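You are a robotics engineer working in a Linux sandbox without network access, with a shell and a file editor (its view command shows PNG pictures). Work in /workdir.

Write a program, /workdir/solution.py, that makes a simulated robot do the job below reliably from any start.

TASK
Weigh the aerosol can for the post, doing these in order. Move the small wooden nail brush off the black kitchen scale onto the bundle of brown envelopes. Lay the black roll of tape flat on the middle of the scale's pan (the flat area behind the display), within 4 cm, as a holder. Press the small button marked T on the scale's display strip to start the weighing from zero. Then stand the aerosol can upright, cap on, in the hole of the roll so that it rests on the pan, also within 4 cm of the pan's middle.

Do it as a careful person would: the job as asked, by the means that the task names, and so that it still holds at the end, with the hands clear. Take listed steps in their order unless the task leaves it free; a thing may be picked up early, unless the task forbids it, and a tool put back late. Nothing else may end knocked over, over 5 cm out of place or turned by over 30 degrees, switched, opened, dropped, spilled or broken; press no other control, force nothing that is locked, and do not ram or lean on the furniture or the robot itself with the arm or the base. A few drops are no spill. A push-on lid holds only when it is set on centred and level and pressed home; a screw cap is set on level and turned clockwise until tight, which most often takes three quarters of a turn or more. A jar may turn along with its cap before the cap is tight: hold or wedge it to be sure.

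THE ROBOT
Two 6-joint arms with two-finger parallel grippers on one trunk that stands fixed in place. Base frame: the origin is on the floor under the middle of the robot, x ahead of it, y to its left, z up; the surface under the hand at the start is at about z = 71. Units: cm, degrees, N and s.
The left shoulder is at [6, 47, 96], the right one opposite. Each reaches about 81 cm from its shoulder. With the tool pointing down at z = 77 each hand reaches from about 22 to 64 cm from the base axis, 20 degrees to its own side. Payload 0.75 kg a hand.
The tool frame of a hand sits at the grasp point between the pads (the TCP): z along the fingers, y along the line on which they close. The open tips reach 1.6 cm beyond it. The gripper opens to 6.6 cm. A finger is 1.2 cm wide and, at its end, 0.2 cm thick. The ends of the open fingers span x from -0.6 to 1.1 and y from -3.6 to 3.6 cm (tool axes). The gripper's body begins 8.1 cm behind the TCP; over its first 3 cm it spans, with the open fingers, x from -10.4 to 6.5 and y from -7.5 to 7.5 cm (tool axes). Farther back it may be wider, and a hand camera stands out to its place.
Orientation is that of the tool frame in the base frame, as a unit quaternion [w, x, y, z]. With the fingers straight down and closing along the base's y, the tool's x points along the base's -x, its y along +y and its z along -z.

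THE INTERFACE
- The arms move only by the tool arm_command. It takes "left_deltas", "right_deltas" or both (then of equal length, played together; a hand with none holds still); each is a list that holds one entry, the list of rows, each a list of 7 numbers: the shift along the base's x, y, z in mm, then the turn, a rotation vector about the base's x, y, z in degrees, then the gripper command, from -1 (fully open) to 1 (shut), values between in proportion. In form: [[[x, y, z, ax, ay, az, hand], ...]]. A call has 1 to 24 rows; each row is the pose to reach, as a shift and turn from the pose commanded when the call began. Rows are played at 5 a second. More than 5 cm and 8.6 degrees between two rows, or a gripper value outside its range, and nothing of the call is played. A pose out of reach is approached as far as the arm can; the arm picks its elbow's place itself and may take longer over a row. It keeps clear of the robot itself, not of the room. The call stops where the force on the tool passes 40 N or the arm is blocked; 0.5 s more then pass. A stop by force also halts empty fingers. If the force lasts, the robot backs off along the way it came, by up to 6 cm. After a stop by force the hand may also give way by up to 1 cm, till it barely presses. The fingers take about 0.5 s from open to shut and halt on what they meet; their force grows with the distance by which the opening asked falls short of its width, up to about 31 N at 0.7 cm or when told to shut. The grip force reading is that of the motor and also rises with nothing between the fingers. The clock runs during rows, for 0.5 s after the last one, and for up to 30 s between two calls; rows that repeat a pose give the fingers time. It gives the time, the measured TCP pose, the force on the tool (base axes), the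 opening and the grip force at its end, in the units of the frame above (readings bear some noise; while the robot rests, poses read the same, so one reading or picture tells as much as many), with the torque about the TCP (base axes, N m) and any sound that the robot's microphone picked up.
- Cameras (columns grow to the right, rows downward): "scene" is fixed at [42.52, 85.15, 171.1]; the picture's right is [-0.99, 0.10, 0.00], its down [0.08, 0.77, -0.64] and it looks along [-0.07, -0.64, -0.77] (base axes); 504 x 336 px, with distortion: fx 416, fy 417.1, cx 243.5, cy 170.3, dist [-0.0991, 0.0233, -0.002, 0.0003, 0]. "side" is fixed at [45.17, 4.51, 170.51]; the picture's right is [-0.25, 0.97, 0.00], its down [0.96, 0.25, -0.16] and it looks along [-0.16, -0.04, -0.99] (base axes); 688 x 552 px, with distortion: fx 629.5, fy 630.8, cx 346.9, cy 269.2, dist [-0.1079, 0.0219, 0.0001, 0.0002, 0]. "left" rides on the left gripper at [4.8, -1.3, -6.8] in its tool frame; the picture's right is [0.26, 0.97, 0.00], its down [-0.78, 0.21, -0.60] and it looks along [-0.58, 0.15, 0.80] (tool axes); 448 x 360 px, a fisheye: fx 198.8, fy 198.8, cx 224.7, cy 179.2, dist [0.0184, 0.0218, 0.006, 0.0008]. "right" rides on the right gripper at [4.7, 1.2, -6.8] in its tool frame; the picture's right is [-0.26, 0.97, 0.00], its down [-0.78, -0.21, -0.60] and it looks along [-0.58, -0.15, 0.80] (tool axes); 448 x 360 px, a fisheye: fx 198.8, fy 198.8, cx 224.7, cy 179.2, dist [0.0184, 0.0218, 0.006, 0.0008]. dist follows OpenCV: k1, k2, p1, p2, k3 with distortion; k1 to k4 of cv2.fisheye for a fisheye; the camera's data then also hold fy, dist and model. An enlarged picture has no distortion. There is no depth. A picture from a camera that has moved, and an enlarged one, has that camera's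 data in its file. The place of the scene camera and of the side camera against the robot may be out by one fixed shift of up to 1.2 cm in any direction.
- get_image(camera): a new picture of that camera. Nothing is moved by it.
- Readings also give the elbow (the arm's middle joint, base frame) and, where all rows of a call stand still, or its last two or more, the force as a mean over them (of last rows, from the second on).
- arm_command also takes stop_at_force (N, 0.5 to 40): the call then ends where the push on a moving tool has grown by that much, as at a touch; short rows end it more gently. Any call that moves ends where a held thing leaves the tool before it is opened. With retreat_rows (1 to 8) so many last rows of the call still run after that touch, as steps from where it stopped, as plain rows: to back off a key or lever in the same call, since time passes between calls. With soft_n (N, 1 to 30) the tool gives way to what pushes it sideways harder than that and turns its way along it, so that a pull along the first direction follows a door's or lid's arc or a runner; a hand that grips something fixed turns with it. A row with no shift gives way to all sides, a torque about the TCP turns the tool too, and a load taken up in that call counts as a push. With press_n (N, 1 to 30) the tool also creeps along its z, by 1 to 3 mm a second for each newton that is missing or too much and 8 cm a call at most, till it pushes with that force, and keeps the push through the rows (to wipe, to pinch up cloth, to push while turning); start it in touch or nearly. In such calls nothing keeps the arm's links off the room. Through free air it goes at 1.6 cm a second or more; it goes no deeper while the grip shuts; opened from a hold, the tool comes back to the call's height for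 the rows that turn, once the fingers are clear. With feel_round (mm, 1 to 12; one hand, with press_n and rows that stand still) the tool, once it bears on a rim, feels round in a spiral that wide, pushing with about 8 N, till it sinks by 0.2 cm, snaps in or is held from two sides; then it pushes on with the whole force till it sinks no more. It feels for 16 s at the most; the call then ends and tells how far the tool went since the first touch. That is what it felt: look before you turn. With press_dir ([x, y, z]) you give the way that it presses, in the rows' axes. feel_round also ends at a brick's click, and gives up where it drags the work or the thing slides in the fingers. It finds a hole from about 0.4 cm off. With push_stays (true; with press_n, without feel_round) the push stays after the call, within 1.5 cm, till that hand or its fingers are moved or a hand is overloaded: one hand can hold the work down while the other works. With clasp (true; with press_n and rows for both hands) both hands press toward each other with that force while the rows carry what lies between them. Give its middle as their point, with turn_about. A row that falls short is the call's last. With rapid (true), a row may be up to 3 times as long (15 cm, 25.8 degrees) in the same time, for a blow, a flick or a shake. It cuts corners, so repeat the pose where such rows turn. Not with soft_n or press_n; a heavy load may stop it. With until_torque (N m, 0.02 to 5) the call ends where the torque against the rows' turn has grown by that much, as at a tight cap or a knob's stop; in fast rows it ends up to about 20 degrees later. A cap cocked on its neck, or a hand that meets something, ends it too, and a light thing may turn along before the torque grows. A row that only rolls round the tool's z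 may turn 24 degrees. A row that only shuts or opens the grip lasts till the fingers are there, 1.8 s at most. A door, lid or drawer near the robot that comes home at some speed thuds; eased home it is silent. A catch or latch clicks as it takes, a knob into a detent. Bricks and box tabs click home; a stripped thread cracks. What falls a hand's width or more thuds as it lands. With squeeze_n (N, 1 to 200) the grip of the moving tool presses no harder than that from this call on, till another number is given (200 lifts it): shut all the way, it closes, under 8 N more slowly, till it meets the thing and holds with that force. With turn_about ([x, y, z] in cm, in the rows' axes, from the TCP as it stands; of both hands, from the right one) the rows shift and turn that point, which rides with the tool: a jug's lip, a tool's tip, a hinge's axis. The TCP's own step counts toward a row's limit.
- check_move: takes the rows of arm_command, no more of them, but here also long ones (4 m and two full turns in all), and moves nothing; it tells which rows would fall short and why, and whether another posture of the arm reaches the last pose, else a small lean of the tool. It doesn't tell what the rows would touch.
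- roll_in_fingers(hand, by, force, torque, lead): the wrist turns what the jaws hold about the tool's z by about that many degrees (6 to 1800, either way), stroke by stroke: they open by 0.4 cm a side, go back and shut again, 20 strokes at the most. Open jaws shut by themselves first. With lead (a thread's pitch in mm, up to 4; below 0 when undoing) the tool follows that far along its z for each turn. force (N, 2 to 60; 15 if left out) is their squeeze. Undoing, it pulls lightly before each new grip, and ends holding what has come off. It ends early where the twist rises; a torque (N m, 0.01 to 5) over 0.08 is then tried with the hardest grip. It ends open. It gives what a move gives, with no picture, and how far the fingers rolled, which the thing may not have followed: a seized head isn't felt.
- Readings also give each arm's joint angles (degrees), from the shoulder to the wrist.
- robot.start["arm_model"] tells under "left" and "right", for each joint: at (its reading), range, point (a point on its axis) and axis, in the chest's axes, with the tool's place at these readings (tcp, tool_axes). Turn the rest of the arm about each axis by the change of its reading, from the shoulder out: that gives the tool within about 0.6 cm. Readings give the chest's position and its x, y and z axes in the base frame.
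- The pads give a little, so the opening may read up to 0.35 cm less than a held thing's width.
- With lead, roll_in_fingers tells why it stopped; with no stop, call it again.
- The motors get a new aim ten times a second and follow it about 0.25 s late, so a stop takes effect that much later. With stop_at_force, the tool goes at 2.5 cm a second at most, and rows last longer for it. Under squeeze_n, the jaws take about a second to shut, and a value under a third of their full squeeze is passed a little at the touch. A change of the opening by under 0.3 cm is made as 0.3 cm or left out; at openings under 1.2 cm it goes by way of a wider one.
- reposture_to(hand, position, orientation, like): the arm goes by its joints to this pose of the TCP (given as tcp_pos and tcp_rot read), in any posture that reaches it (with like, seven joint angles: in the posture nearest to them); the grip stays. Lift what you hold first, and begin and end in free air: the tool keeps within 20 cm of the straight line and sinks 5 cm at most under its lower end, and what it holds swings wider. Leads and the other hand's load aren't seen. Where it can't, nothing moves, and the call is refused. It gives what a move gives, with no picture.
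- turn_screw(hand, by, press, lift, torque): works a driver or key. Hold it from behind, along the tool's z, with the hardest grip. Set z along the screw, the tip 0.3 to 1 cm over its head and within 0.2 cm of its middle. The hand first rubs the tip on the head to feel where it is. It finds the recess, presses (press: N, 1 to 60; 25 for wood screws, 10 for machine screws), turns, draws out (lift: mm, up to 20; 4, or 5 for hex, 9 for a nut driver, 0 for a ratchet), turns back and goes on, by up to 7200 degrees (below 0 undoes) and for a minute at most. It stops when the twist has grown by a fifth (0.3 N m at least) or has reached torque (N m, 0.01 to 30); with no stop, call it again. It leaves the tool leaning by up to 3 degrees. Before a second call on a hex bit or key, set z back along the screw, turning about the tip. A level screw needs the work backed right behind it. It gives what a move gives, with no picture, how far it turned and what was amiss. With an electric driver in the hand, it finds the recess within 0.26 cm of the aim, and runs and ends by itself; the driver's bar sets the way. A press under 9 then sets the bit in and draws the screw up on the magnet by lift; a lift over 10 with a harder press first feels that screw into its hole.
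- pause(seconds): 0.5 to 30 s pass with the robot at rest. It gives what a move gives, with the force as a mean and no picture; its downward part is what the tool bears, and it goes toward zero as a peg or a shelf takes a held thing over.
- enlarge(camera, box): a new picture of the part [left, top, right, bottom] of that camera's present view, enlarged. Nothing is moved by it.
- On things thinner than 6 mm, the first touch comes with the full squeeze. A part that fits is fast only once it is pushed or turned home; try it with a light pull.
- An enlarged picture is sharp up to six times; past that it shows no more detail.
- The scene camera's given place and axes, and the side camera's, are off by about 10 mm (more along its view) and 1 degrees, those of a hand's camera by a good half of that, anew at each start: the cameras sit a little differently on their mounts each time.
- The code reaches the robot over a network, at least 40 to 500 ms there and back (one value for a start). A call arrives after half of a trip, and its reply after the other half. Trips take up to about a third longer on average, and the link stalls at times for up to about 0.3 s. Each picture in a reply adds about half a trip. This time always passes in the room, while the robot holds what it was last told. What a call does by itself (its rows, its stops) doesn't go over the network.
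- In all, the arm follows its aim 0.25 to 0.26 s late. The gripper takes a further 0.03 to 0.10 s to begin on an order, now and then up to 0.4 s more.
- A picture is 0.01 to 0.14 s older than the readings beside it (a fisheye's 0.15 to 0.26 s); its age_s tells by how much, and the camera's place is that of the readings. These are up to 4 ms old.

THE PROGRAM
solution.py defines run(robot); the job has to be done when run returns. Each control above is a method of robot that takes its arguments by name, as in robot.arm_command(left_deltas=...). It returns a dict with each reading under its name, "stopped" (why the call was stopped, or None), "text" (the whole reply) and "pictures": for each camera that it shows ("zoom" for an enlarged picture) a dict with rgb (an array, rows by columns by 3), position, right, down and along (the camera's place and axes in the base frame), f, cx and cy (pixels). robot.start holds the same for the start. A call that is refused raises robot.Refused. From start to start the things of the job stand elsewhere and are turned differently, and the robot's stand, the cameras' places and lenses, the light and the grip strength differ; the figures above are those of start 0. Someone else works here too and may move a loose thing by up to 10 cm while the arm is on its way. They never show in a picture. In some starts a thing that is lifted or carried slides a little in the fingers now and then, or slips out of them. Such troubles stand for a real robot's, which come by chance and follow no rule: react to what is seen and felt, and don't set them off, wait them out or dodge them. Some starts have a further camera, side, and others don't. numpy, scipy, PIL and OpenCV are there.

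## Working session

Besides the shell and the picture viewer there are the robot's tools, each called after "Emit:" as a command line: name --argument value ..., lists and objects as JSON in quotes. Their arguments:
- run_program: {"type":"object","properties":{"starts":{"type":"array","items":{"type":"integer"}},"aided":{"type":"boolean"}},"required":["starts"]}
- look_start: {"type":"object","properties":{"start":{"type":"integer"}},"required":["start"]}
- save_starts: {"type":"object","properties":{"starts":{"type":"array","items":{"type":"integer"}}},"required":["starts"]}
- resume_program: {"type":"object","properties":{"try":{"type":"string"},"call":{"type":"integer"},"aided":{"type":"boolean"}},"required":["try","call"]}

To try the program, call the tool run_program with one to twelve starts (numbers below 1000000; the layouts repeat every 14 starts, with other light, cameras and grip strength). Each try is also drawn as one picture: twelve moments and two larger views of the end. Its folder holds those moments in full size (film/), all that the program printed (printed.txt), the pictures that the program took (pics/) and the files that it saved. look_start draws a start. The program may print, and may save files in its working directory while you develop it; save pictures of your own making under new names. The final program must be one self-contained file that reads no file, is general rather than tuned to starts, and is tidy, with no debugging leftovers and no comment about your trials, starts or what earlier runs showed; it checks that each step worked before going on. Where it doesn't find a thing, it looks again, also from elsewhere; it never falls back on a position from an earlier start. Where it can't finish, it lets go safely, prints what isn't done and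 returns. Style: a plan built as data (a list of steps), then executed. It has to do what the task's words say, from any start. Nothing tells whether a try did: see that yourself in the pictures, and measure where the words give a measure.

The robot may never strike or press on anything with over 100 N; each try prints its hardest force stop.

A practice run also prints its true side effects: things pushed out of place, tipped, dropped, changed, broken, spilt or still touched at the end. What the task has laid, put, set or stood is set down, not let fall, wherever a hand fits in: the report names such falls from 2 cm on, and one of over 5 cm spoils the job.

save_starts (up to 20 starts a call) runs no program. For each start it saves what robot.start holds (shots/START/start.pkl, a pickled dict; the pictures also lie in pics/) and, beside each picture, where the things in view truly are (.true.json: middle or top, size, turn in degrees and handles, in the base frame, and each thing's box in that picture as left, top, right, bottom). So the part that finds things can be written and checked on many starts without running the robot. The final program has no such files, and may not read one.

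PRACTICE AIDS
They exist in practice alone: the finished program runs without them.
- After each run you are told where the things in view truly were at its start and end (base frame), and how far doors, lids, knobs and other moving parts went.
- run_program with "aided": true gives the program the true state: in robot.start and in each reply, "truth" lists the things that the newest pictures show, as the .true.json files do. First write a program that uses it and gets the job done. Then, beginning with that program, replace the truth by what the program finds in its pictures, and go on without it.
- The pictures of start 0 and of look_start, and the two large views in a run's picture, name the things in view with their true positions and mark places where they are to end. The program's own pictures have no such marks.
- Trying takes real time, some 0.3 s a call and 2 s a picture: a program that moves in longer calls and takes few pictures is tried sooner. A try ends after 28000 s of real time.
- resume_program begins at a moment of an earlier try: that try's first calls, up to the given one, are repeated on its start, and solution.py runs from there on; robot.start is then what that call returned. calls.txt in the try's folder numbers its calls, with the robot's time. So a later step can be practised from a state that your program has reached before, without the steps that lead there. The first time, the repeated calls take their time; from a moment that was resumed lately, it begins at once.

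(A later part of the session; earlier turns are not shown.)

```bash
cd /workdir && grep -v " scale \| tape \| can \| bundle " runs/039_start16/log.txt | cut -c1-200 | sed -n 1,110p; grep -c verify runs/039_*/log.txt
```

```text
   0.0 ==== prepare
   1.9 #1 left at [ 30.34  16.39 103.95] miss [-0.01  0.01 -0.05] dq [ 0.   0.2 -0.2 -0.   0.4  0.1] sl [ 0 -1  1  1 -1 -1] q [-52   7  85   0  89 -51] F [12.4, -15.2, 7.0] op 6.6
   5.0 #2 left at [ 26.58  41.06 103.85] miss [-0.42  0.06 -0.15] dq [ 1.7  0.2 -0.  -2.1  1.4  2.1] sl [ 1 -1  1 -1 -1  1] q [-14 -37 128  -2  76   2] F [8.7, -4.4, 7.1] op 6.6
   6.4 #3 left grip 0 0.0 24.7
   7.7 #5 left grip 3.3 3.29 0.2
   9.1 #7 left grip 6.6 6.6 0.0
   9.1 mount left [ 4.44 -1.16 -5.91]
  11.5 #9 right at [ 38.73 -27.45 103.89] miss [ 0.2   0.04 -0.11] dq [-0.1  0.2 -0.1 -0.  -0.3  0. ] sl [ 1 -1  1  1  1 -1] q [31  5 88  0 88 31] F [15.2, 9.4, 3.6] op 6.6
  14.2 #10 right at [ 26.53 -41.12 103.91] miss [-0.47 -0.12 -0.09] dq [-1.1 -0.  -0.   1.3  1.5 -1.1] sl [-1 -1  1  1 -1 -1] q [ 15 -37 128   1  76  -1] F [10.0, 4.2, 6.9] op 6.6
  15.8 #11 right grip 0 0.0 24.8
  17.6 #13 right grip 3.3 3.29 0.0
  19.0 #15 right grip 6.6 6.6 0.1
  19.0 mount right [ 5.4   1.9  -8.03]
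  19.0    put brush [41.94 -4.26 72.8 ] 
  19.0   p6 scene brush True 0.83/1.00 [42.44 -4.36 72.8 ] err [-1.06 -1.26 -0.  ] tilt 0/0
  19.0   p7 left brush True 0.77/1.00 [43.48 -3.48 72.79] err [-0.02 -0.38 -0.01] tilt 0/0
  19.0   p8 right brush True 0.82/1.00 [44.02 -3.29 72.84] err [ 0.52 -0.19  0.04] tilt 0/0
  19.0 ==== move brush
  19.0 == pick brush
  19.0 == close_in brush
  19.0 == survey
  19.0   p9 scene brush True 0.82/1.00 [44.   -3.29 72.83] err [ 0.5  -0.19  0.03] tilt 0/0
  19.0 #20 left grip 6.6 6.6 None
  28.1 #21 left at [43.98  2.13 80.47] miss [ 0.15  0.56 -0.7 ] dq [-0.1  1.1 -2.8  8.3  2.9 -7.8] sl [-1  1 -1 -1 -1 -1] q [ -41   44   78  -47   40 -103] F [-11.8, 11.2, 5.0] op 6.6
  28.1   p10 scene brush True 0.90/0.93 [43.99 -3.26 72.83] err [ 0.49 -0.16  0.03] tilt 0/0
  28.1    put brush [43.97 -2.64 72.8 ] 
  28.1   p11 left brush True 1.01/1.00 [43.98 -2.66 72.81] err [0.48 0.44 0.01] tilt 0/0
  31.2 #24 left at [43.77 -0.12 78.64] miss [ 0.06 -0.06  0.14] dq [-0.  -0.1 -0.1  0.1 -0.1 -0.6] sl [-1  1  1 -1 -1  1] q [-43  46  81 -58  31 -96] F [4.1, -2.8, 4.1] op 6.6
  31.2   p12 left brush True 1.08/1.00 [43.97 -2.63 72.85] err [0.47 0.47 0.05] tilt 0/0
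  33.7 #26 left at [43.79 -2.59 75.19] miss [-0.16  0.02 -0.3 ] dq [-0.1  0.2  0.2 -0.1 -0.2  0.2] sl [-1  1 -1  1 -1 -1] q [-45  53  74 -58  30 -97] F [-12.5, 13.5, 7.3] op 6.6
  33.7   p13 left brush True 1.13/1.00 [43.95 -2.63 72.86] err [0.46 0.46 0.06] tilt 0/0
  33.7    put brush [43.95 -2.63 72.86] left
  35.9 #28 left grip 0 3.5 32.7
  38.5 #29 left at [44.16 -2.76 78.36] miss [ 0.23 -0.12  0.16] dq [ 0.   0.1 -0.7  0.8  0.1 -1. ] sl [-1 -1  1  1  1 -1] q [ -45   50   74  -54   32 -102] F [15.0, -14.2, -11.7] op 3.5
  38.5 == survey
  38.5   p14 scene brush True 0.88/0.54 [44.   -3.24 76.25] err [0.37 0.05 0.35] tilt 2/0
  38.5   p15 left brush True 1.09/0.70 [43.98 -3.05 76.01] err [0.31 0.26 0.11] tilt 1/0
  38.5 == set_down left
  43.8 #32 left at [53.28 22.87 78.37] miss [-0.36 -0.23  0.2 ] dq [ 0.  -0.   0.2 -0.9  1.   0.1] sl [ 1  1 -1  1  1  1] q [-12  48  77 -52  62 -64] F [-16.8, 2.7, 4.4] op 3.5
  43.8   p16 left brush True 0.61/0.50 [53.2  22.41 76.33] err [-0.07  0.27  0.22] tilt 2/1
  46.6 #34 left at [52.92 23.2  75.98] miss [-0.25  0.1   0.05] dq [ 0.1 -0.1  0.1  0.2  0.7 -0.2] sl [-1  1  1  1 -1  1] q [-12  51  78 -51  60 -63] F [-9.8, 2.5, 5.2] op 3.5
  46.6   p17 left brush True 0.70/0.63 [53.   23.14 73.39] err [-0.11  0.43 -0.01] tilt 0/1
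  49.3 #36 left at [53.42 22.95 75.02] miss [ 0.23 -0.06  0.37] dq [ 0.  -0.4  0.  -0.3 -0.2  0.4] sl [-1  1 -1 -1 -1  1] q [-12  53  76 -51  59 -62] F [-18.1, 5.1, 9.9] op 3.5
  49.3 == release left
  49.3    put brush [53.5  22.86 72.4 ] 
  50.5 #37 left grip 6.6 6.6 0.0
  53.4 #38 left at [54.43 27.57 80.59] miss [ 0.18 -0.15  0.13] dq [-0.1  0.2 -0.7  0.1  0.4 -0.4] sl [ 1 -1 -1  1  1 -1] q [ -7  46  76 -47  66 -64] F [-1.1, -1.0, -8.2] op 6.6
  53.4   p18 left brush True 0.77/1.00 [53.59 22.8  72.36] err [-0.11  0.3  -0.04] tilt 0/0
  53.4 ==== move tape
  53.4 == pick tape
  53.4 == close_in tape
  53.4 == survey
  53.4   p19 scene brush True 0.48/0.78 [53.65 22.8  72.35] err [-0.05  0.3  -0.05] tilt 0/0
  59.8 #41 left at [ 27.31  40.98 104.22] miss [ 0.1  -0.01  0.27] dq [ 1.7  2.3 -2.3 -1.9  3.1  2.8] sl [-1 -1  1  1  1  1] q [-13 -34 124  -6  77   5] F [10.3, -2.9, 3.7] op 6.6
  59.8 #41 right grip 6.6 6.6 0.0
  63.9 #42 right at [ 45.65 -32.74  80.65] miss [-0.54  0.   -0.15] dq [-0.9  0.6  0.2  2.   2.2 -1.8] sl [-1  1 -1  1 -1 -1] q [   5   27  110   43   51 -108] F [-13.4, -1.1, 5.4] op 6.6
  63.9   p20 scene brush True 0.52/0.74 [53.68 22.81 72.34] err [-0.02  0.31 -0.06] tilt 0/0
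  66.8 #45 right at [ 46.33 -31.09  77.76] miss [-0.04 -0.1   0.03] dq [-0.3 -0.   0.2  0.5  0.2 -0.5] sl [ 1  1 -1  1 -1 -1] q [   8   32  109   45   44 -110] F [-12.1, -2.5, 5.7] op 6.6
  69.1 #47 right at [ 46.54 -28.98  74.2 ] miss [-0.06  0.02 -0.08] dq [ 0.2 -0.   0.1 -0.4 -0.3  0.2] sl [ 1  1 -1  1 -1 -1] q [  12   37  107   49   40 -112] F [-11.5, -3.0, 7.8] op 6.6
  70.7 #49 right grip 0 1.92 33.0
  73.5 #50 right at [ 46.89 -28.97  79.13] miss [ 0.37 -0.11 -0.27] dq [-0.1  0.6 -0.5 -0.  -0.5 -0.3] sl [ 1 -1 -1 -1  1  1] q [  12   30  107   42   44 -104] F [1.7, 1.0, -12.9] op 1.71
  73.5 == survey
  73.5   p24 scene brush True 0.47/1.00 [53.67 22.81 72.34] err [-0.03  0.31 -0.06] tilt 0/0
  73.5 == set_down right
  77.1 #53 STOP stopped in row 5 (right hand): the held thing left the tool; the commanded pose is now the measured one
  77.1 TROUBLE the right hand was stopped in row 5 (right hand): the held thing left the tool; the commanded pose is now the measured one
  77.1 == recover
  79.7 == release right
  81.1 #55 right grip 6.6 6.57 0.1
  83.8 #56 right at [ 47.08 -24.81  85.67] miss [ 0.11  0.14 -0.24] dq [ 0.1  0.6 -0.5  0.   0.2 -0.1] sl [-1 -1  1 -1  1  1] q [ 19  21 106  35  42 -80] F [13.5, 6.0, -7.1] op 6.57
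  83.8 == find tape
  83.8 ==== move tape
  83.8 == pick tape
  83.8 == close_in tape
  83.8 == survey
  83.8   p27 scene brush True 0.50/0.87 [53.71 22.82 72.34] err [ 0.01  0.32 -0.06] tilt 0/0
  83.8 #58 right grip 6.6 6.57 None
  87.2 #59 right at [ 44.2  -29.52  81.18] miss [-0.44 -0.23  0.08] dq [-0.  -0.7  0.8 -0.6  0.2  0.7] sl [-1 -1  1 -1 -1  1] q [ 17  20 118  32  32 -70] F [14.5, 4.7, -6.9] op 6.57
  87.2   p28 scene brush True 0.55/0.78 [53.74 22.83 72.33] err [ 0.04  0.33 -0.07] tilt 0/0
  90.4 #62 right at [ 45.08 -28.2   77.79] miss [-0.2  -0.05 -0.08] dq [ 0.1 -0.1  0.4 -0.1 -0.1  0.1] sl [ 1  1 -1  1 -1 -1] q [ 18  27 115  36  28 -73] F [-10.9, -3.9, 6.3] op 6.57
  92.6 #64 right at [ 46.04 -26.84  74.26] miss [-0.02 -0.09  0.04] dq [-0.  -0.1  0.1 -0.5  0.   0.5] sl [ 1  1 -1  1 -1 -1] q [ 20  34 111  41  24 -77] F [-10.8, -4.4, 7.2] op 6.57
  94.5 #66 right grip 0 1.8 33.1
  97.3 #67 right at [ 46.2  -26.82  79.06] miss [ 0.12 -0.15 -0.41] dq [-0.1  0.7 -0.4 -0.6 -0.1  0.4] sl [ 1 -1 -1 -1  1  1] q [ 20  27 111  31  30 -66] F [-1.4, -0.2, -14.1] op 1.8
  97.3 == survey
  97.3   p32 scene brush True 0.55/0.72 [53.76 22.8  72.33] err [ 0.06  0.3  -0.07] tilt 0/0
  97.3 == set_down right
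 102.7 #70 right at [51.03 -4.01 78.85] miss [ 0.46 -0.16 -0.64] dq [ 0.3  2.1 -2.8 -2.3  2.3  0.2] sl [ 1  1 -1 -1  1  1] q [ 47  55  57 -19  53  37] F [-19.1, -21.6, 1.3] op 1.8
 105.1 #72 right at [50.62 -3.69 77.48] miss [-0.03  0.16  0.22] dq [ 0.3  0.1 -0.6 -0.5  0.7  0.8] sl [-1  1  1  1 -1  1] q [ 47  55  59 -18  49  38] F [3.8, 5.3, 3.0] op 1.8
 107.6 #74 right at [50.59 -3.85 75.86] miss [-0.03  0.02  0.09] dq [-0.  -0.2  0.3  0.1 -0.2 -0.1] sl [-1  1  1 -1 -1  1] q [ 47  56  60 -18  47  38] F [5.0, 5.6, 6.8] op 1.8
 107.6 == release right
 109.2 #75 right grip 6.6 6.6 0.0
 112.0 #76 right at [48.19 -4.57 83.16] miss [0.48 0.31 0.5 ] dq [-0.2  0.3 -1.4  0.2  0.3 -0.4] sl [ 1 -1  1  1  1  1] q [ 48  44  69 -18  50  39] F [16.6, 17.9, -6.2] op 6.6
 112.0   p36 right brush True 0.86/0.33 [53.79 22.86 72.35] err [ 0.09  0.36 -0.05] tilt 0/0
 112.0 ==== tare
 112.0 == close_in scale
 112.0 == survey
 112.0    put brush [56.97 16.   71.87] 
 112.0   p37 scene brush True 0.61/0.85 [56.57 16.   70.89] err [ 2.61 -6.42 -1.53] tilt 9/0
 114.9 #79 right grip 0 0.0 26.1
 117.2 #80 right at [37.75 -5.66 82.47] miss [ 0.05 -0.06  0.38] dq [-0.1 -0.6  0.3  0.1 -0.  -0.1] sl [ 1 -1  1  1  1 -1] q [53 39 77 -4 62 25] F [11.9, 16.6, -5.8] op 0.0
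 117.2   p38 scene brush True 0.60/0.74 [54.26 16.43 67.3 ] err [ 0.38 -6.1  -5.11] tilt 6/0
 120.7 #83 right at [37.76 -5.69 77.29] miss [-0.36 -0.35 -0.42] dq [ 0.1 -0.   0.9  0.1 -0.2  0.1] sl [-1  1 -1 -1 -1  1] q [53 44 78 -5 56 25] F [-10.0, -14.3, 4.7] op 0.0
 122.3 #84 right at [38.12 -5.28 77.68] miss [0.04 0.13 0.04] dq [ 0.1  0.1 -0.3 -0.1  0.1  0.1] sl [-1  1 -1 -1  1 -1] q [53 44 76 -5 57 25] F [-12.5, -16.0, 2.6] op 0.0
 124.2 #86 right at [38.38 -5.18 76.07] miss [0.09 0.07 0.18] dq [-0.  -0.2 -0.   0.  -0.1 -0.2] sl [-1  1 -1 -1 -1  1] q [53 46 76 -5 55 25] F [-3.8, -4.7, 5.4] op 0.0
 127.0 SOUND heard: click
 127.0 #88 right at [38.26 -5.41 74.07] miss [-0.14 -0.23 -0.02] dq [-0.  -0.2  0.5  0.   0.1 -0.1] sl [ 1  1 -1 -1 -1  1] q [53 49 76 -5 53 25] F [-9.0, -12.5, 8.6] op 0.0
 129.6 #89 right at [37.99 -5.34 82.49] miss [ 0.31  0.26 -0.16] dq [-0.1  0.7 -1.  -0.1 -0.   0. ] sl [ 1 -1 -1  1  1 -1] q [53 39 76 -5 62 25] F [0.7, -0.6, -9.0] op 0.0
 131.4 #90 right grip 6.6 6.57 0.1
 131.4 == view_from right
 133.6 #91 right at [38.38 -1.82 82.11] miss [-0.11 -0.03 -0.18] dq [-0.   0.2 -0.2  0.7  0.4 -0.8] sl [ 1 -1  1 -1 -1  1] q [ 58  37  84 -20  42  42] F [10.4, 16.0, -5.9] op 6.57
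runs/039_start14/log.txt:0
runs/039_start15/log.txt:1
runs/039_start16/log.txt:1
runs/039_start17/log.txt:1
runs/039_start19/log.txt:0
runs/039_start20/log.txt:1
runs/039_start21/log.txt:0
runs/039_start22/log.txt:1
runs/039_start23/log.txt:1
runs/039_start24/log.txt:2
runs/039_start25/log.txt:0
runs/039_start26/log.txt:1
```

View /workdir/runs/039_start16/film.png

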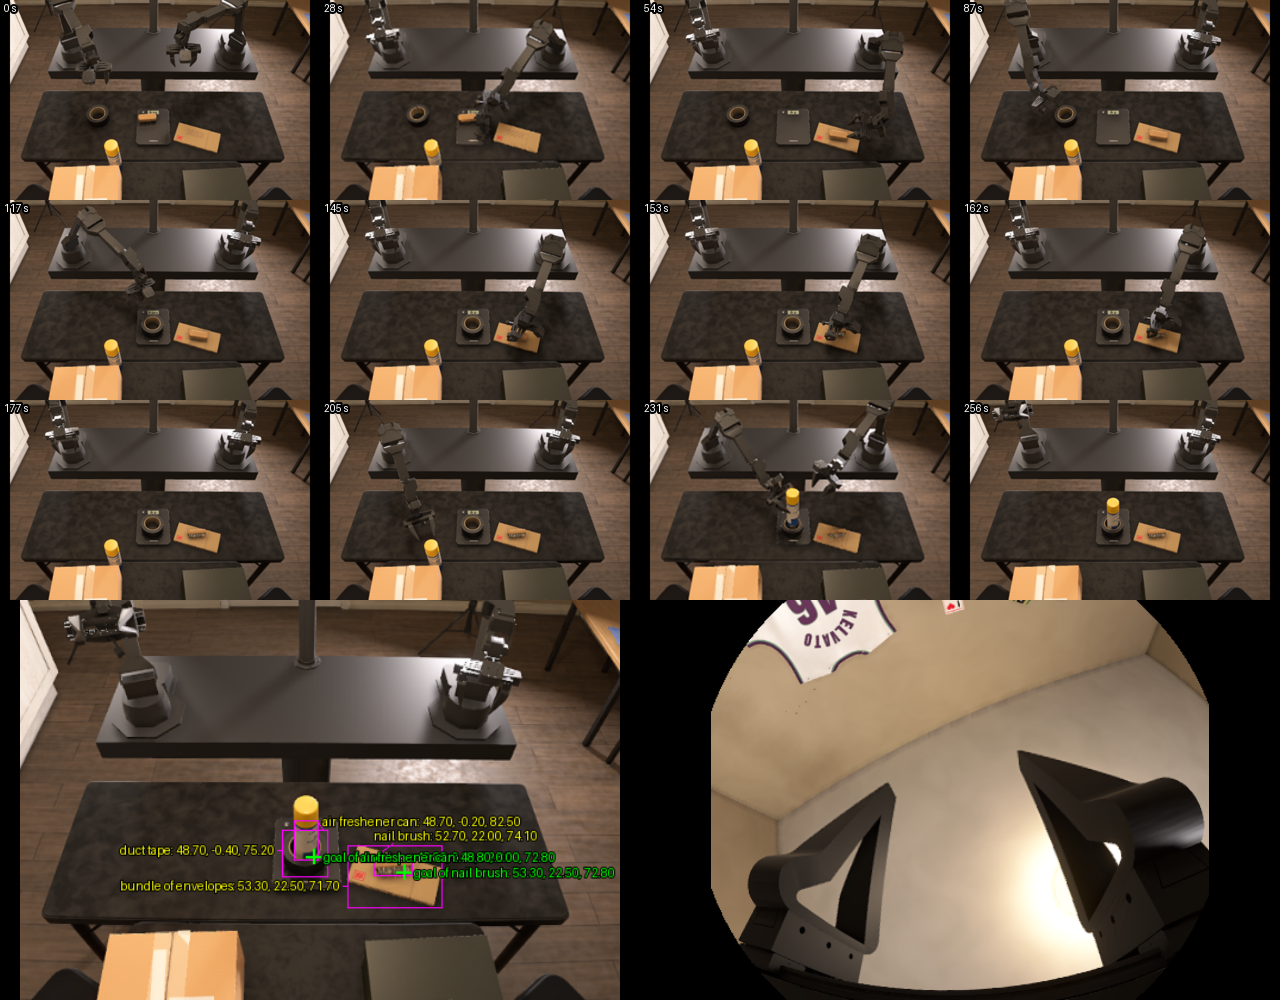

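```bash
cd /workdir && grep -v " scale \| tape \| can " runs/039_start16/log.txt | cut -c1-170 | awk '$1+0>=131.0' | sed -n 1,90p; cat dev/show.py; cat dev/t116.py
```

```text
 131.4 #90 right grip 6.6 6.57 0.1
 131.4 == view_from right
 133.6 #91 right at [38.38 -1.82 82.11] miss [-0.11 -0.03 -0.18] dq [-0.   0.2 -0.2  0.7  0.4 -0.8] sl [ 1 -1  1 -1 -1  1] q [ 58  37  84 -20  42  42] F [10.4, 16.0, -5.9
 133.6   p42 right bundle None 0.04/0.47 [53.11 22.96 70.99] err [-0.2   0.47 -0.01] tilt 1/0
 133.6 DISPLAY True p43
 133.6 ==== move brush
 133.6 == pick brush
 133.6 == close_in brush
 133.6 == survey
 133.6   p44 scene bundle True 1.01/1.00 [53.11 22.96 70.99] err [-0.2   0.47 -0.01] tilt 1/0
 133.6   p44 scene brush True 0.49/0.80 [54.43 16.43 67.58] err [ 0.54 -6.08 -4.83] tilt 6/0
 139.5 #95 right at [ 26.75 -40.58 104.17] miss [-0.19  0.41  0.25] dq [ 0.6  0.2 -0.7  0.7  0.9  0.4] sl [-1 -1 -1  1  1 -1] q [ 16 -36 126  -2  79   2] F [3.1, 2.6, -9.
 139.5 #95 left grip 6.6 6.6 0.0
 144.0 #96 left at [54.68 18.91 77.22] miss [ 0.34  0.18 -0.07] dq [-0.6  1.2 -3.   3.6  2.5 -3.6] sl [-1  1 -1 -1  1 -1] q [-24  52  64 -21  60 -82] F [-20.9, 9.5, 8.9] 
 144.0   p45 scene bundle True 0.94/0.72 [53.12 22.95 70.99] err [-0.2   0.46 -0.01] tilt 1/0
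 144.0   p45 scene brush True 0.77/0.50 [54.27 16.42 67.4 ] err [ 0.21 -5.77 -5.01] tilt 5/0
 144.0   p46 left bundle True 0.93/0.88 [53.14 22.99 70.98] err [-0.18  0.49 -0.02] tilt 1/0
 144.0 == find brush
 144.0   p47 scene brush True 1.15/0.33 [54.09 16.46 67.17] err [ 0.08 -5.7  -5.24] tilt 4/0
 144.0 == survey
 144.0   p48 scene bundle True 0.93/0.72 [53.13 22.98 70.99] err [-0.18  0.49 -0.01] tilt 1/0
 144.0   p48 scene brush True 1.13/0.33 [53.97 16.46 67.01] err [-0.02 -5.68 -5.39] tilt 4/0
 144.0 #100 left grip 6.6 6.6 None
 148.0 #101 left at [54.25 18.07 77.38] miss [0.38 0.05 0.5 ] dq [ 0.2 -0.2 -0.7  0.1  0.5  0.5] sl [-1 -1  1  1 -1 -1] q [-26  51  64 -16  58 -91] F [20.6, -6.8, -1.7] o
 148.0   p49 scene bundle True 0.94/0.78 [53.14 22.98 70.99] err [-0.18  0.49 -0.01] tilt 1/0
 148.0   p49 scene brush True 1.15/0.33 [53.95 16.46 66.99] err [ 0.27 -5.27 -5.51] tilt 4/6
 148.0   p50 left bundle True 0.93/0.91 [53.16 22.98 70.98] err [-0.15  0.48 -0.02] tilt 1/0
 148.0 == find brush
 148.0   p51 scene brush True 1.15/0.30 [53.85 16.47 66.84] err [ 0.29 -5.15 -5.77] tilt 3/8
 148.0 == survey
 148.0   p52 scene bundle True 0.93/0.76 [53.16 22.97 70.99] err [-0.15  0.48 -0.02] tilt 1/0
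 148.0   p52 scene brush True 0.92/0.52 [53.94 16.45 66.96] err [ 0.38 -5.16 -5.64] tilt 4/8
 148.0 #105 left grip 6.6 6.6 None
 152.1 #106 left at [53.27 18.05 75.95] miss [-0.68 -0.16 -0.93] dq [-0.4  0.6  0.7 -0.2 -0.4 -0.5] sl [-1  1  1  1  1 -1] q [-27  52  66 -14  59 -93] F [0.8, -0.1, 5.5] 
 152.1   p53 scene bundle True 0.95/0.69 [53.16 22.97 70.99] err [-0.15  0.48 -0.01] tilt 1/0
 152.1   p53 scene brush True 1.14/0.33 [53.89 16.46 66.88] err [ 1.83 -5.45 -5.63] tilt 4/90
 152.1   p54 left bundle True 0.74/0.88 [53.26 22.98 70.98] err [-0.06  0.49 -0.02] tilt 1/0
 152.1 == find brush
 152.1   p55 scene brush True 1.16/0.33 [53.88 16.48 66.76] err [ 1.84 -5.42 -5.75] tilt 4/90
 152.1 == survey
 152.1   p56 scene bundle True 0.92/0.78 [53.25 22.98 70.99] err [-0.06  0.49 -0.01] tilt 1/0
 152.1   p56 scene brush True 1.14/0.33 [53.83 16.48 66.68] err [ 1.8  -5.41 -5.82] tilt 4/90
 152.1 #110 left grip 6.6 6.6 None
 155.9 #111 left at [54.11 18.35 76.53] miss [ 0.08  0.02 -0.05] dq [-0.1  0.1 -0.2  0.5 -0.1 -0.3] sl [ 1  1 -1 -1  1  1] q [-26  53  62 -17  60 -92] F [-22.8, 10.3, 4.3
 155.9   p57 scene bundle True 0.96/0.71 [53.26 22.97 70.99] err [-0.06  0.48 -0.01] tilt 1/0
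 155.9   p57 scene brush True 0.99/0.63 [54.16 16.44 67.25] err [ 1.53 -5.49 -5.15] tilt 2/77
 155.9   p58 left bundle True 0.85/0.91 [53.27 22.98 70.99] err [-0.04  0.49 -0.01] tilt 1/0
 155.9 == find brush
 155.9   p59 scene brush True 1.14/0.33 [54.15 16.47 67.21] err [ 1.52 -5.47 -5.19] tilt 2/77
 155.9 == survey
 155.9   p60 scene bundle True 0.95/0.71 [53.28 22.98 70.99] err [-0.04  0.49 -0.01] tilt 1/0
 155.9   p60 scene brush True 0.97/0.54 [54.36 16.4  67.57] err [ 1.73 -5.54 -4.84] tilt 3/77
 155.9 #115 left grip 6.6 6.6 None
 160.6 #116 left at [52.74 18.75 76.44] miss [-0.32  0.28 -0.86] dq [ 0.1  0.7  0.3 -0.1 -0.  -0. ] sl [-1  1  1 -1 -1  1] q [-28  44  82 -14  40 -92] F [9.6, -5.3, 0.1] 
 160.6   p61 scene bundle True 0.98/0.90 [53.28 22.97 70.99] err [-0.04  0.48 -0.01] tilt 2/0
 160.6   p61 scene brush True 1.16/0.33 [54.4  16.39 67.61] err [ 1.66 -5.55 -4.79] tilt 3/77
 160.6   p62 left bundle True 0.96/0.90 [53.33 23.   70.99] err [ 0.02  0.5  -0.01] tilt 2/0
 160.6 == find brush
 160.6   p63 scene brush True 1.14/0.33 [54.48 16.41 67.66] err [ 1.74 -5.53 -4.74] tilt 3/77
 160.6 == survey
 160.6   p64 scene bundle True 0.98/0.91 [53.34 22.99 70.99] err [ 0.02  0.5  -0.01] tilt 2/0
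 160.6   p64 scene brush True 1.15/0.33 [54.56 16.4  67.76] err [ 1.82 -5.54 -4.64] tilt 3/77
 160.6 #120 left grip 6.6 6.6 None
 164.5 #121 left at [53.65 18.17 78.31] miss [ 0.44 -0.3   0.83] dq [-0.1 -0.4 -0.8  0.2  0.4 -0.1] sl [ 1 -1 -1 -1  1  1] q [-28  43  80 -17  40 -91] F [-2.2, 0.7, -8.6]
 164.5   p65 scene bundle True 0.98/0.91 [53.34 22.99 70.99] err [ 0.03  0.5  -0.01] tilt 2/0
 164.5   p65 scene brush True 1.15/0.33 [54.61 16.39 67.82] err [ 1.86 -5.54 -4.58] tilt 3/77
 164.5   p66 left bundle True 0.95/0.91 [53.36 22.99 70.99] err [ 0.04  0.5  -0.01] tilt 2/0
 164.5 == find brush
 164.5   p67 scene brush True 1.13/0.33 [54.59 16.4  67.77] err [ 1.84 -5.54 -4.63] tilt 3/77
 164.5 == verify brush
 164.5 == spot_from_above brush
 164.5 #124 left grip 6.6 6.6 None
 164.5 == view_from left
 170.1 #125 left at [ 42.74  17.47 101.01] miss [ 0.41 -0.08  0.15] dq [ 1.2  1.1 -2.4 -2.6  1.7  3.4] sl [-1 -1  1  1  1  1] q [-45  11  88  18  65 -50] F [14.8, -12.5, 
 170.1 TROUBLE the brush isn't where it seemed to be
 170.1 == recover
 172.9 ==== prepare
 172.9   p69 scene bundle True 1.00/1.00 [53.37 22.99 70.99] err [ 0.05  0.49 -0.01] tilt 2/0
 172.9   p69 scene brush False 0.47/0.78  
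 172.9 == find brush
 177.0 #129 left at [ 26.83  40.93 104.27] miss [-0.17 -0.07  0.27] dq [ 1.1  0.5 -0.9 -1.6  1.6  1. ] sl [ 1 -1  1 -1  1  1] q [-15 -37 127  -2  76   1] F [10.3, -5.3, 4
 177.0   p70 scene brush False 0.43/0.78  
 177.0 == spot_from_above brush
 177.0 #130 right grip 6.6 6.57 None
 177.0 == view_from right
 179.9 #131 right at [ 32.72 -27.94 100.17] miss [-0.17 -0.16 -0.64] dq [-0.3  0.5  0.6  0.3 -0.   0.1] sl [ 1  1 -1  1 -1 -1] q [ 33 -13 116   1  67 -11] F [-8.9, -8.0, 
 179.9   p71 right brush False 0.51/1.00  
 179.9 == spot_from_above brush
 179.9 #132 right grip 6.6 6.57 None
 179.9 == view_from right
# python3 dev/show.py RUN i j k ... [-c cols] [-s scale]: montage of logged pictures with marks
exec(open('/workdir/dev/lib.py').read())
def show(run,ids,cols=3,scale=1.0,marks=True,out='/tmp/m.png'):
    P=pickle.load(open(f'/workdir/runs/{run}/pics.pkl','rb')); ims=[]
    for i in ids:
        p=P[i]; im=bright(p['pic']['rgb'])
        if marks:
            for k,(r,px,c,s) in p['marks'].items():
                for x,y in px: cv2.circle(im,(int(round(x)),int(round(y))),1,(0,255,0) if r else (0,0,255),-1)
        cv2.putText(im,f"{i} {p['cam']} {p['t']:.0f}s",(4,16),0,0.55,(0,255,255),1)
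        f=min(448/im.shape[1],360/im.shape[0]); im=cv2.resize(im,None,fx=f,fy=f,interpolation=cv2.INTER_AREA if f<1 else cv2.INTER_CUBIC)
        ims.append(im)
    cv2.imwrite(out,mont(ims,cols,scale))
if __name__=='__main__':
    a=sys.argv[2:]; o={}
    for f,k,t in (('-c','cols',int),('-s','scale',float),('-m','marks',int)):
        if f in a: j=a.index(f); o[k]=t(a[j+1]); del a[j:j+2]
    show(sys.argv[1],[int(x) for x in a],**o)
exec(open('dev/lib.py').read())
P=load('036_start116')
def pic(n):
    f=f'runs/034_start116/pics/{n}'; j=json.load(open(f+'.json')); j['rgb']=cv2.imread(f+'.png')[:,:,::-1].copy(); return j
w=World.__new__(World); w.__dict__.update(pickle.loads(P[6]['world']))
w.witnesses={n:set() for n in SHAPES}; w.mirages={n:[] for n in SHAPES}
def view(n):
    cam=n[4:]; v=View(pic(n)); v.pose=w.eye(cam,v)
    if cam in HANDS: mask_fingers(v,w.tool(cam),w.openings[cam])
    return cam,v
def obs(name,cam,v):
    v.pose=w.eye(cam,v); S=w.sightings(name,cam,v); r=w.observe(name,cam,v)
    print(cam,name,r,[(s.pose[:3,3].round(1).tolist(),round(bearing(s.pose[:3,0])),round(s.support/SHAPES[name].plain,2),round(s.seen,2)) for s in S[:3]], w.pose(name)[:3,3] if name in w.frames else '')
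V=[view('021_scene'),view('022_side')]
for name in SHAPES:
    for cam,v in V: obs(name,cam,v)
for n in ('023_left','024_right','025_scene','026_side'):
    cam,v=view(n)
    for name in ('scale','brush'):
        if name in w.frames: obs(name,cam,v)
print(w.witnesses)
```

```bash
cd /workdir && cat src/b_shapes.py src/c_vision.py
```

```text
# ---------------------------------------------------------------- what the things look like
# A thing's frame sits in the middle of its foot.  An outline is a set of points on edges, each
# with the edge's direction, the way out of the surface that it bounds, and the picture channel
# that drops along that way (SHADE: the brightness steps either way).

BRIGHT, WARM, YELLOW, BLUE, WOOD, SHADE = range(6)
Outline = namedtuple("Outline", "points along out channel weight")

SCALE_TOP, PAN, BUTTON, DISPLAY = 1.8, (0.0, 1.8, 1.8), (5.5, -8.5, 2.1), (0.0, -8.48, 1.8)
BRUSH_TOP, BRUSH_WIDTH = 3.4, 3.6
BUNDLE_TOP = 1.4
TAPE_TOP, TAPE_HOLE, TAPE_CORE, TAPE_RIM = 4.8, 3.8, 4.1, 5.75
CAN_RADIUS, CAN_TOP, CAP_MIDDLE, CAP_FOOT = 2.85, 21.6, 19.0, 16.5


def border(half_x, half_y, corner, pitch):
    """Points round a rounded rectangle, and the outward normals there."""
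    points, normals = [], []
    for k in range(4):
        out, side = level(90 * k), level(90 * k + 90)
        reach, span = (half_x, half_y - corner) if k % 2 == 0 else (half_y, half_x - corner)
        count = math.ceil(2 * span / pitch)
        for i in range(count):
            points.append(out * reach + side * span * ((2 * i + 1) / count - 1))
            normals.append(out)
        count = round(corner * math.pi / 2 / pitch)
        for i in range(count):
            normals.append(level(90 * (k + (i + 0.5) / count)))
            points.append(out * (reach - corner) + side * span + normals[-1] * corner)
    return np.array(points), np.array(normals)


def circle(radius, count):
    return border(radius, radius, radius, 2 * math.pi * radius / count)


def edge(points, along, out, channel, weight=1.0):
    count = len(points)
    return Outline(points, np.broadcast_to(along, points.shape), np.broadcast_to(out, points.shape),
                   np.full(count, channel), np.full(count, weight))


def join(*parts):
    return Outline(*(np.concatenate(field) for field in zip(*parts)))


def select(outline, keep):
    return Outline(*(field[keep] for field in outline))


def flat_edge(ring, middle, channel, weight=1.0, sense=1):
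    points, normals = ring
    return edge(points + middle, np.cross(UP, normals), sense * normals, channel, weight)


def block_edge(ring, low, high, eye, channel):
    """The silhouette of a block: its foot on the sides that face the eye, else its top."""
    points, normals = ring
    facing = ((eye - points) * normals).sum(1) > 0
    return flat_edge(ring, np.where(facing, low, high)[:, None] * UP, channel)


def band_edge(radius, height, eye, near, out, channel, weight=1.0):
    """The near or the far half of a circle round an upright cylinder."""
    points, normals = circle(radius, 28)
    facing = (unit((eye - points) * (1, 1, 0)) * normals).sum(1)
    part = edge(points + UP * height, np.cross(UP, normals), out(normals), channel, weight)
    return select(part, facing > 0.3 if near else facing < -0.1)


def flank_edge(radius, low, high, count, eye, channel, weight=1.0):
    """The two straight silhouettes of an upright cylinder."""
    swing = math.degrees(math.acos(radius / max(apart(eye, (0, 0)), radius)))
    heights = np.linspace(low, high, count)[:, None] * UP
    normals = (level(bearing(eye) + swing), level(bearing(eye) - swing))
    return join(*(edge(heights + radius * normal, UP, normal, channel, weight) for normal in normals))


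SCALE_OUTLINE = join(
    flat_edge(border(8.5, 11.0, 2.2, 1.5), UP * 1.7, SHADE, 0.5),
    flat_edge(border(3.0, 1.2, 0.0, 0.6), DISPLAY, BRIGHT),
    flat_edge(border(2.05, 0.3, 0.0, 0.7), (0.0, 9.1, SCALE_TOP), BRIGHT, 0.7),
    flat_edge(circle(0.3, 4), BUTTON, BRIGHT, 0.7))
TAPE_OUTLINE = join(
    flat_edge(circle(TAPE_CORE, 36), UP * TAPE_TOP, WARM),
    flat_edge(circle(TAPE_HOLE, 36), UP * TAPE_TOP, WARM, 0.7, -1),
    flat_edge(circle(TAPE_RIM, 36), UP * TAPE_TOP, SHADE, 0.5))
BRUSH_RING = border(4.7, 1.77, 1.3, 0.55)
BUNDLE_RING = border(11.1, 5.6, 0.0, 1.2)


def can_outline(eye):
    return join(
        flank_edge(2.8, CAP_FOOT + 0.3, 20.6, 7, eye, YELLOW),
        flank_edge(CAN_RADIUS, 5.5, 15.0, 14, eye, SHADE),
        flank_edge(CAN_RADIUS, 0.8, 3.5, 4, eye, BLUE, 0.5),
        band_edge(2.6, CAN_TOP - 0.1, eye, eye[2] < CAN_TOP, lambda n: UP, YELLOW),
        band_edge(CAN_RADIUS, CAP_FOOT, eye, True, lambda n: -UP, YELLOW),
        band_edge(CAN_RADIUS, CAP_FOOT - 0.95, eye, True, lambda n: UP, BRIGHT),
        band_edge(CAN_RADIUS, 0.45, eye, True, lambda n: -UP, BLUE, 0.5))


def brush_outline(channel):
    return lambda eye: block_edge(BRUSH_RING, 1.6, BRUSH_TOP - 0.25, eye, channel)


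# outlines: for an eye in the thing's frame; level: where most of them lie;
# period: the turn after which it looks the same (0: any);
# body: half its length, half its width, its height and the radius of its corners;
# plain: the share of its outline that a good picture shows.
Shape = namedtuple("Shape", "outlines level period body plain")
SHAPES = {
    "scale": Shape([lambda eye: SCALE_OUTLINE], SCALE_TOP, 360, (8.5, 11.0, SCALE_TOP, 2.2), 0.65),
    "bundle": Shape([lambda eye: block_edge(BUNDLE_RING, 0.2, BUNDLE_TOP, eye, WARM)],
                    1.0, 180, (11.2, 5.7, BUNDLE_TOP, 0.0), 0.9),
    "can": Shape([can_outline], 16.0, 0, (CAN_RADIUS, CAN_RADIUS, CAN_TOP, CAN_RADIUS), 0.72),
    "tape": Shape([lambda eye: TAPE_OUTLINE], TAPE_TOP, 0, (TAPE_RIM, TAPE_RIM, TAPE_TOP, TAPE_RIM), 0.52),
    "brush": Shape([brush_outline(WARM), brush_outline(WOOD)], 2.6, 180, (4.75, BRUSH_WIDTH / 2, BRUSH_TOP, 1.3), 0.85),
}


def beside(points, frame, body):
    """How far points lie outside a body's footprint (inside: below zero)."""
    half_x, half_y, _, corner = body
    x, y = np.moveaxis(np.abs(to_local(frame, points)[..., :2]) - (half_x, half_y) + corner, -1, 0)
    return np.hypot(np.maximum(x, 0), np.maximum(y, 0)) + np.minimum(np.maximum(x, y), 0) - corner


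def outside(points, frame, body):
    """How far points lie outside a body (inside: below zero)."""
    side, over = beside(points, frame, body), np.abs(to_local(frame, points)[..., 2] - body[2] / 2) - body[2] / 2
    return np.hypot(np.maximum(side, 0), np.maximum(over, 0)) + np.minimum(np.maximum(side, over), 0)


BALLS = {       # x, y, z and radius of balls that fill the things to be carried
    "brush": np.array([(x, 0, 1.7, 1.8) for x in np.linspace(-3.2, 3.2, 4)]),
    "tape": np.array([(*level(angle)[:2] * 4.0, 2.2, 2.3) for angle in range(0, 360, 36)]),
    "can": np.array([(0, 0, z, 3.0) for z in np.linspace(3.0, 18.8, 7)]
                    + [(*level(angle)[:2] * 2.0, 0.9, 1.1) for angle in range(0, 360, 60)]),
}


# ---------------------------------------------------------------- finding things in one picture

CLEAR_STEP = np.array([0.10, 7.0, 10.0, 2.5, 0.012, 0.035])   # per channel: a slope that half convinces
Sighting = namedtuple("Sighting", "pose points pixels normals sigma support seen")


class View:
    """A picture, its lens, and the pose from which it is believed to be taken."""

    def __init__(self, picture):
        self.picture = picture
        self.rgb = picture["rgb"].astype(np.float32)
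        axes = np.column_stack([picture[key] for key in ("right", "down", "along")])
        self.pose = self.given = pose(picture["position"], Rotation.from_matrix(axes).as_matrix())
        red, green, blue = cv2.split(self.rgb)
        light = np.log((red + green + blue) / 3 + 12)
        wood = np.log((red + 40) / (blue + 40))
        planes = (light, red - blue, np.minimum(red, green) - blue, blue - red, wood, light)
        self.planes = [cv2.GaussianBlur(plane, (0, 0), 0.8) for plane in planes]
        self.free = np.ones(light.shape, np.uint8)
        if picture.get("model") == "fisheye":
            rows, columns = np.indices(light.shape)
            self.free[np.hypot(columns - picture["cx"], rows - picture["cy"]) > 216] = 0

    def lens(self, points):
        """Pixels of points that are given in the camera's frame."""
        picture, k = self.picture, self.picture.get("dist")
        x, y, z = np.moveaxis(points, -1, 0)
        if picture.get("model") == "fisheye":
            radius = np.hypot(x, y) + 1e-9
            angle = np.minimum(np.arctan2(radius, z), 1.6)
            a2 = angle * angle
            gain = angle * (1 + a2 * (k[0] + a2 * (k[1] + a2 * (k[2] + a2 * k[3])))) / radius
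            x, y = x * gain, y * gain
        else:
            x, y = x / np.maximum(z, 1e-2), y / np.maximum(z, 1e-2)
            if k is not None:
                r2 = np.minimum(x * x + y * y, 1.5)
                gain = 1 + r2 * (k[0] + r2 * (k[1] + r2 * k[4]))
                x, y = (x * gain + 2 * k[2] * x * y + k[3] * (r2 + 2 * x * x),
                        y * gain + 2 * k[3] * x * y + k[2] * (r2 + 2 * y * y))
        return np.stack([picture["f"] * x + picture["cx"],
                         picture.get("fy", picture["f"]) * y + picture["cy"]], -1)

    def project(self, points):
        return self.lens(to_local(self.pose, points))

    def shows(self, pixels):
        return sample(self.free, pixels, cv2.BORDER_CONSTANT) > 0


def sample(plane, pixels, beyond=cv2.BORDER_REPLICATE):
    """The plane's values at an array of pixel positions."""
    grid = np.clip(pixels, -9, 9999).astype(np.float32)
    grid = grid.reshape(-1, pixels.shape[-2], 2)
    values = cv2.remap(plane, grid, None, cv2.INTER_LINEAR, borderMode=beyond)
    return values.reshape(pixels.shape[:-1] + plane.shape[2:])


def conviction(slope, channel):
    """How surely (0 to 1) a drop of this size is an edge."""
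    slope = np.where(channel == SHADE, np.abs(slope), np.maximum(slope, 0)) / CLEAR_STEP[channel]
    return slope * slope / (1 + slope * slope)


def trace(view, outline, frame):
    """An outline in the picture: pixels, outward unit normals and pixels per cm."""
    pixels, ahead, outside = (view.project(to_base(frame, outline.points + 0.05 * step))
                              for step in (0, outline.along, outline.out))
    normals = unit(ahead - pixels)[:, ::-1] * (1, -1)
    normals *= np.where(((outside - pixels) * normals).sum(1) < 0, -1, 1)[:, None]
    density = view.picture["f"] / np.linalg.norm(to_base(frame, outline.points) - view.pose[:3, 3], axis=1)
    return pixels, normals, density


def nearest_edges(view, outline, pixels, normals, density, reach):
    """For each outline point the offset (pixels) of the best edge within reach (cm), and its worth."""
    window = np.clip(reach * density, 2.0, 40.0)
    steps = np.arange(-math.ceil(window.max()) - 2, math.ceil(window.max()) + 2.1, 0.5)
    slope = np.zeros((len(pixels), len(steps) - 2), np.float32)
    for channel in np.unique(outline.channel):
        rows = outline.channel == channel
        spread = (normals[rows, ::-1] * (1, -1) * np.clip(0.08 * density[rows], 0.7, 2.5)[:, None])[:, None]
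        line = pixels[rows, None] + normals[rows, None] * steps[:, None]
        profile = sum(sample(view.planes[channel], line + k * spread) for k in range(-2, 3)) / 5
        slope[rows] = profile[:, :-2] - profile[:, 2:]
    channel = outline.channel[:, None]
    size = np.where(channel == SHADE, np.abs(slope), slope)
    steps, before, middle, after = steps[2:-2], size[:, :-2], size[:, 1:-1], size[:, 2:]
    worth = conviction(middle, channel) * (middle >= np.maximum(before, after)) * (middle > 0)
    worth *= np.abs(steps) <= window[:, None]
    liking = worth * np.abs(middle) ** 0.3 * np.exp(-0.7 * (steps / window[:, None]) ** 2)
    best = (np.arange(len(pixels)), liking.argmax(1))
    bend = np.minimum(before[best] - 2 * middle[best] + after[best], -1e-6)
    return steps[best[1]] + np.clip(0.25 * (before[best] - after[best]) / bend, -0.25, 0.25), worth[best]


def fit(view, outline_of, guess, first_reach, visible):
    """Pull an outline onto the picture's edges, from up to first_reach (cm) away."""
    doubt, change = np.array([1, 1, 1.5, 4, 4, 6.0]), np.zeros(6)
    for reach in np.geomspace(first_reach, 0.15, 6):
        frame = moved(guess, change[:3], change[3:])
        whole = outline_of(to_local(frame, view.pose[:3, 3]))
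        keep = visible(to_base(frame, whole.points))
        if keep.sum() < 10:
            return None
        outline = select(whole, keep)
        pixels, normals, density = trace(view, outline, frame)
        offsets, worth = nearest_edges(view, outline, pixels, normals, density, reach)
        found = pixels + normals * offsets[:, None]
        sigma = np.hypot(0.5, 0.04 * density)
        slopes = np.column_stack([
            ((view.project(to_base(moved(frame, step[:3], step[3:]), outline.points)) - pixels) * normals).sum(1)
            for step in 0.01 * np.eye(6)]) / 0.01
        step, miss = np.zeros(6), offsets
        for slack in (reach, reach / 2, reach / 3, reach / 4):
            trust = worth * outline.weight / (1 + (miss / np.hypot(sigma, slack * density)) ** 2) ** 2
            weighted = slopes.T * trust / np.hypot(sigma, reach * density / 2) ** 2
            step = np.linalg.solve(weighted @ slopes + np.diag(doubt ** -2.0), weighted @ offsets - change / doubt ** 2)
            miss = offsets - slopes @ step
        change += step
    trust = worth * outline.weight / (1 + (miss / (3 * sigma)) ** 2) ** 2
    good, mean = trust > 0.15, trust.sum() / outline.weight.sum()
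    lopsided = np.linalg.norm((trust - mean * outline.weight) @ normals) / outline.weight.sum()
    return Sighting(moved(guess, change[:3], change[3:]), outline.points[good], found[good], normals[good],
                    (sigma / np.sqrt(trust + 1e-9))[good], mean - lopsided, outline.weight.sum() / whole.weight.sum())


def peaks(score, count, spacing):
    """The cells (row, column) of a map's best local maxima."""
    summit = (score >= cv2.dilate(score, np.ones((spacing, spacing), np.uint8))) & (score > 0.15)
    cells = np.argwhere(summit)
    return [tuple(cell) for cell in cells[np.argsort(-score[summit])[:count]]]


def search_flat(view, outline_of, height, attitudes, area, count=3, cell=0.25, slack=3):
    """Likely poses of a low thing.  attitudes: its possible poses at x = y = 0; area: x0, y0, x1, y1."""
    margin = round(15 / cell)
    xs, ys = (np.arange(area[k] - 15, area[k + 2] + 15, cell) for k in (0, 1))
    pixels = view.project(np.stack(np.broadcast_arrays(xs[None], ys[:, None], height), -1))
    free = cv2.erode(view.shows(pixels).astype(np.uint8), np.ones((3, 3), np.uint8)).astype(np.float32)
    maps, slopes = {}, {}

    def evidence(channel, way):
        if channel not in slopes:
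            plane = cv2.GaussianBlur(sample(view.planes[channel], pixels), (0, 0), 0.6)
            slopes[channel] = [cv2.Sobel(plane, cv2.CV_32F, *order) / -8 for order in ((1, 0), (0, 1))]
        if (channel, way) not in maps:
            (sx, sy), (c, s, _) = slopes[channel], level(way * 22.5)
            aligned = (sx * c + sy * s) ** 2 / (sx * sx + sy * sy + 1e-9)
            sure = (conviction(sx * c + sy * s, channel) * aligned ** 2 * free).astype(np.float32)
            sure = cv2.dilate(sure, cv2.getStructuringElement(cv2.MORPH_ELLIPSE, (2 * slack - 1,) * 2))
            sure = cv2.GaussianBlur(np.maximum(sure, 0.2 * (1 - free)), (0, 0), slack / 2)
            maps[channel, way] = np.ascontiguousarray(sure[::2, ::2])
        return maps[channel, way]

    rows, columns = (len(ys) + 1) // 2 - margin, (len(xs) + 1) // 2 - margin
    scores = np.zeros((len(attitudes), rows, columns), np.float32)
    for score, attitude in zip(scores, attitudes):
        outline = outline_of(to_local(attitude, UP * 500))
        offsets = np.round(to_base(attitude, outline.points)[:, :2] / cell / 2).astype(int) + margin // 2
        outward = outline.out @ attitude[:3, :3].T
        for (i, j), out, channel, weight in zip(offsets, outward, outline.channel, outline.weight):
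            score += weight * evidence(channel, round(bearing(out) / 22.5) % 16)[j:j + rows, i:i + columns]
        score /= outline.weight.sum()
    return [moved(attitudes[scores[:, j, i].argmax()], (xs[2 * i + margin], ys[2 * j + margin], 0))
            for j, i in peaks(scores.max(0), count, 5)]


def search_can(view, floor, area, tilt, count):
    """Likely poses of the can at this tilt: a yellow cap at the end of a paler, less yellow body."""
    red, green, blue = cv2.split(cv2.GaussianBlur(view.rgb, (0, 0), 1.0))
    yellow = np.clip((2 * np.minimum(red, green) - red - blue) / (red + 40) / 0.25, 0, 1) * view.free
    pale = np.clip(np.minimum(blue, green) / 90, 0, 1) * (1 - yellow) * view.free
    navy = np.clip((blue - red) / 20, 0, 1) * view.free
    attitudes = spin("z", range(0, 360 if tilt else 1, 6)) @ turn((0, tilt, 0))
    axes, xs, ys = attitudes[:, :, 2], *(np.arange(area[k], area[k + 2], 0.5) for k in (0, 1))
    caps = np.stack(np.broadcast_arrays(xs[None], ys[:, None], floor + (CAN_RADIUS, 0, CAP_MIDDLE) @ axes[0]), -1)
    likely = sample(yellow, view.project(caps), cv2.BORDER_CONSTANT) > 0.4
    if not likely.any():
        return []
    feet = caps[likely][:, None] - CAP_MIDDLE * axes
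    across = unit(np.cross(axes, view.pose[:3, 3] - feet))

    def share(plane, sides, heights):
        return np.mean([sample(plane, view.project(
            feet + across * side + np.cross(across, axes) * math.sqrt(max(0, 8 - side * side)) + axes * height),
            cv2.BORDER_CONSTANT) for side in sides for height in heights], 0)

    cap = share(yellow, (-2, 0, 2), (17.3, 19, 20.8)) - share(yellow, (-3.9, 3.9), (17.5, 20))
    body = share(pale, (-2, 0, 2), (7, 11, 14.5)) - 0.4 * share(pale, (-3.9, 3.9), (7, 13))
    scores = np.zeros((*likely.shape, len(axes)), np.float32)
    scores[likely] = cap * (0.6 + 0.3 * body + 0.2 * share(navy, (-1.5, 1.5), (1.0, 2.0, 16.0)))
    return [pose(caps[cell], attitudes[scores[cell].argmax()]) @ pose(-CAP_MIDDLE * UP)
            for cell in peaks(scores.max(2), count, 5)]
```

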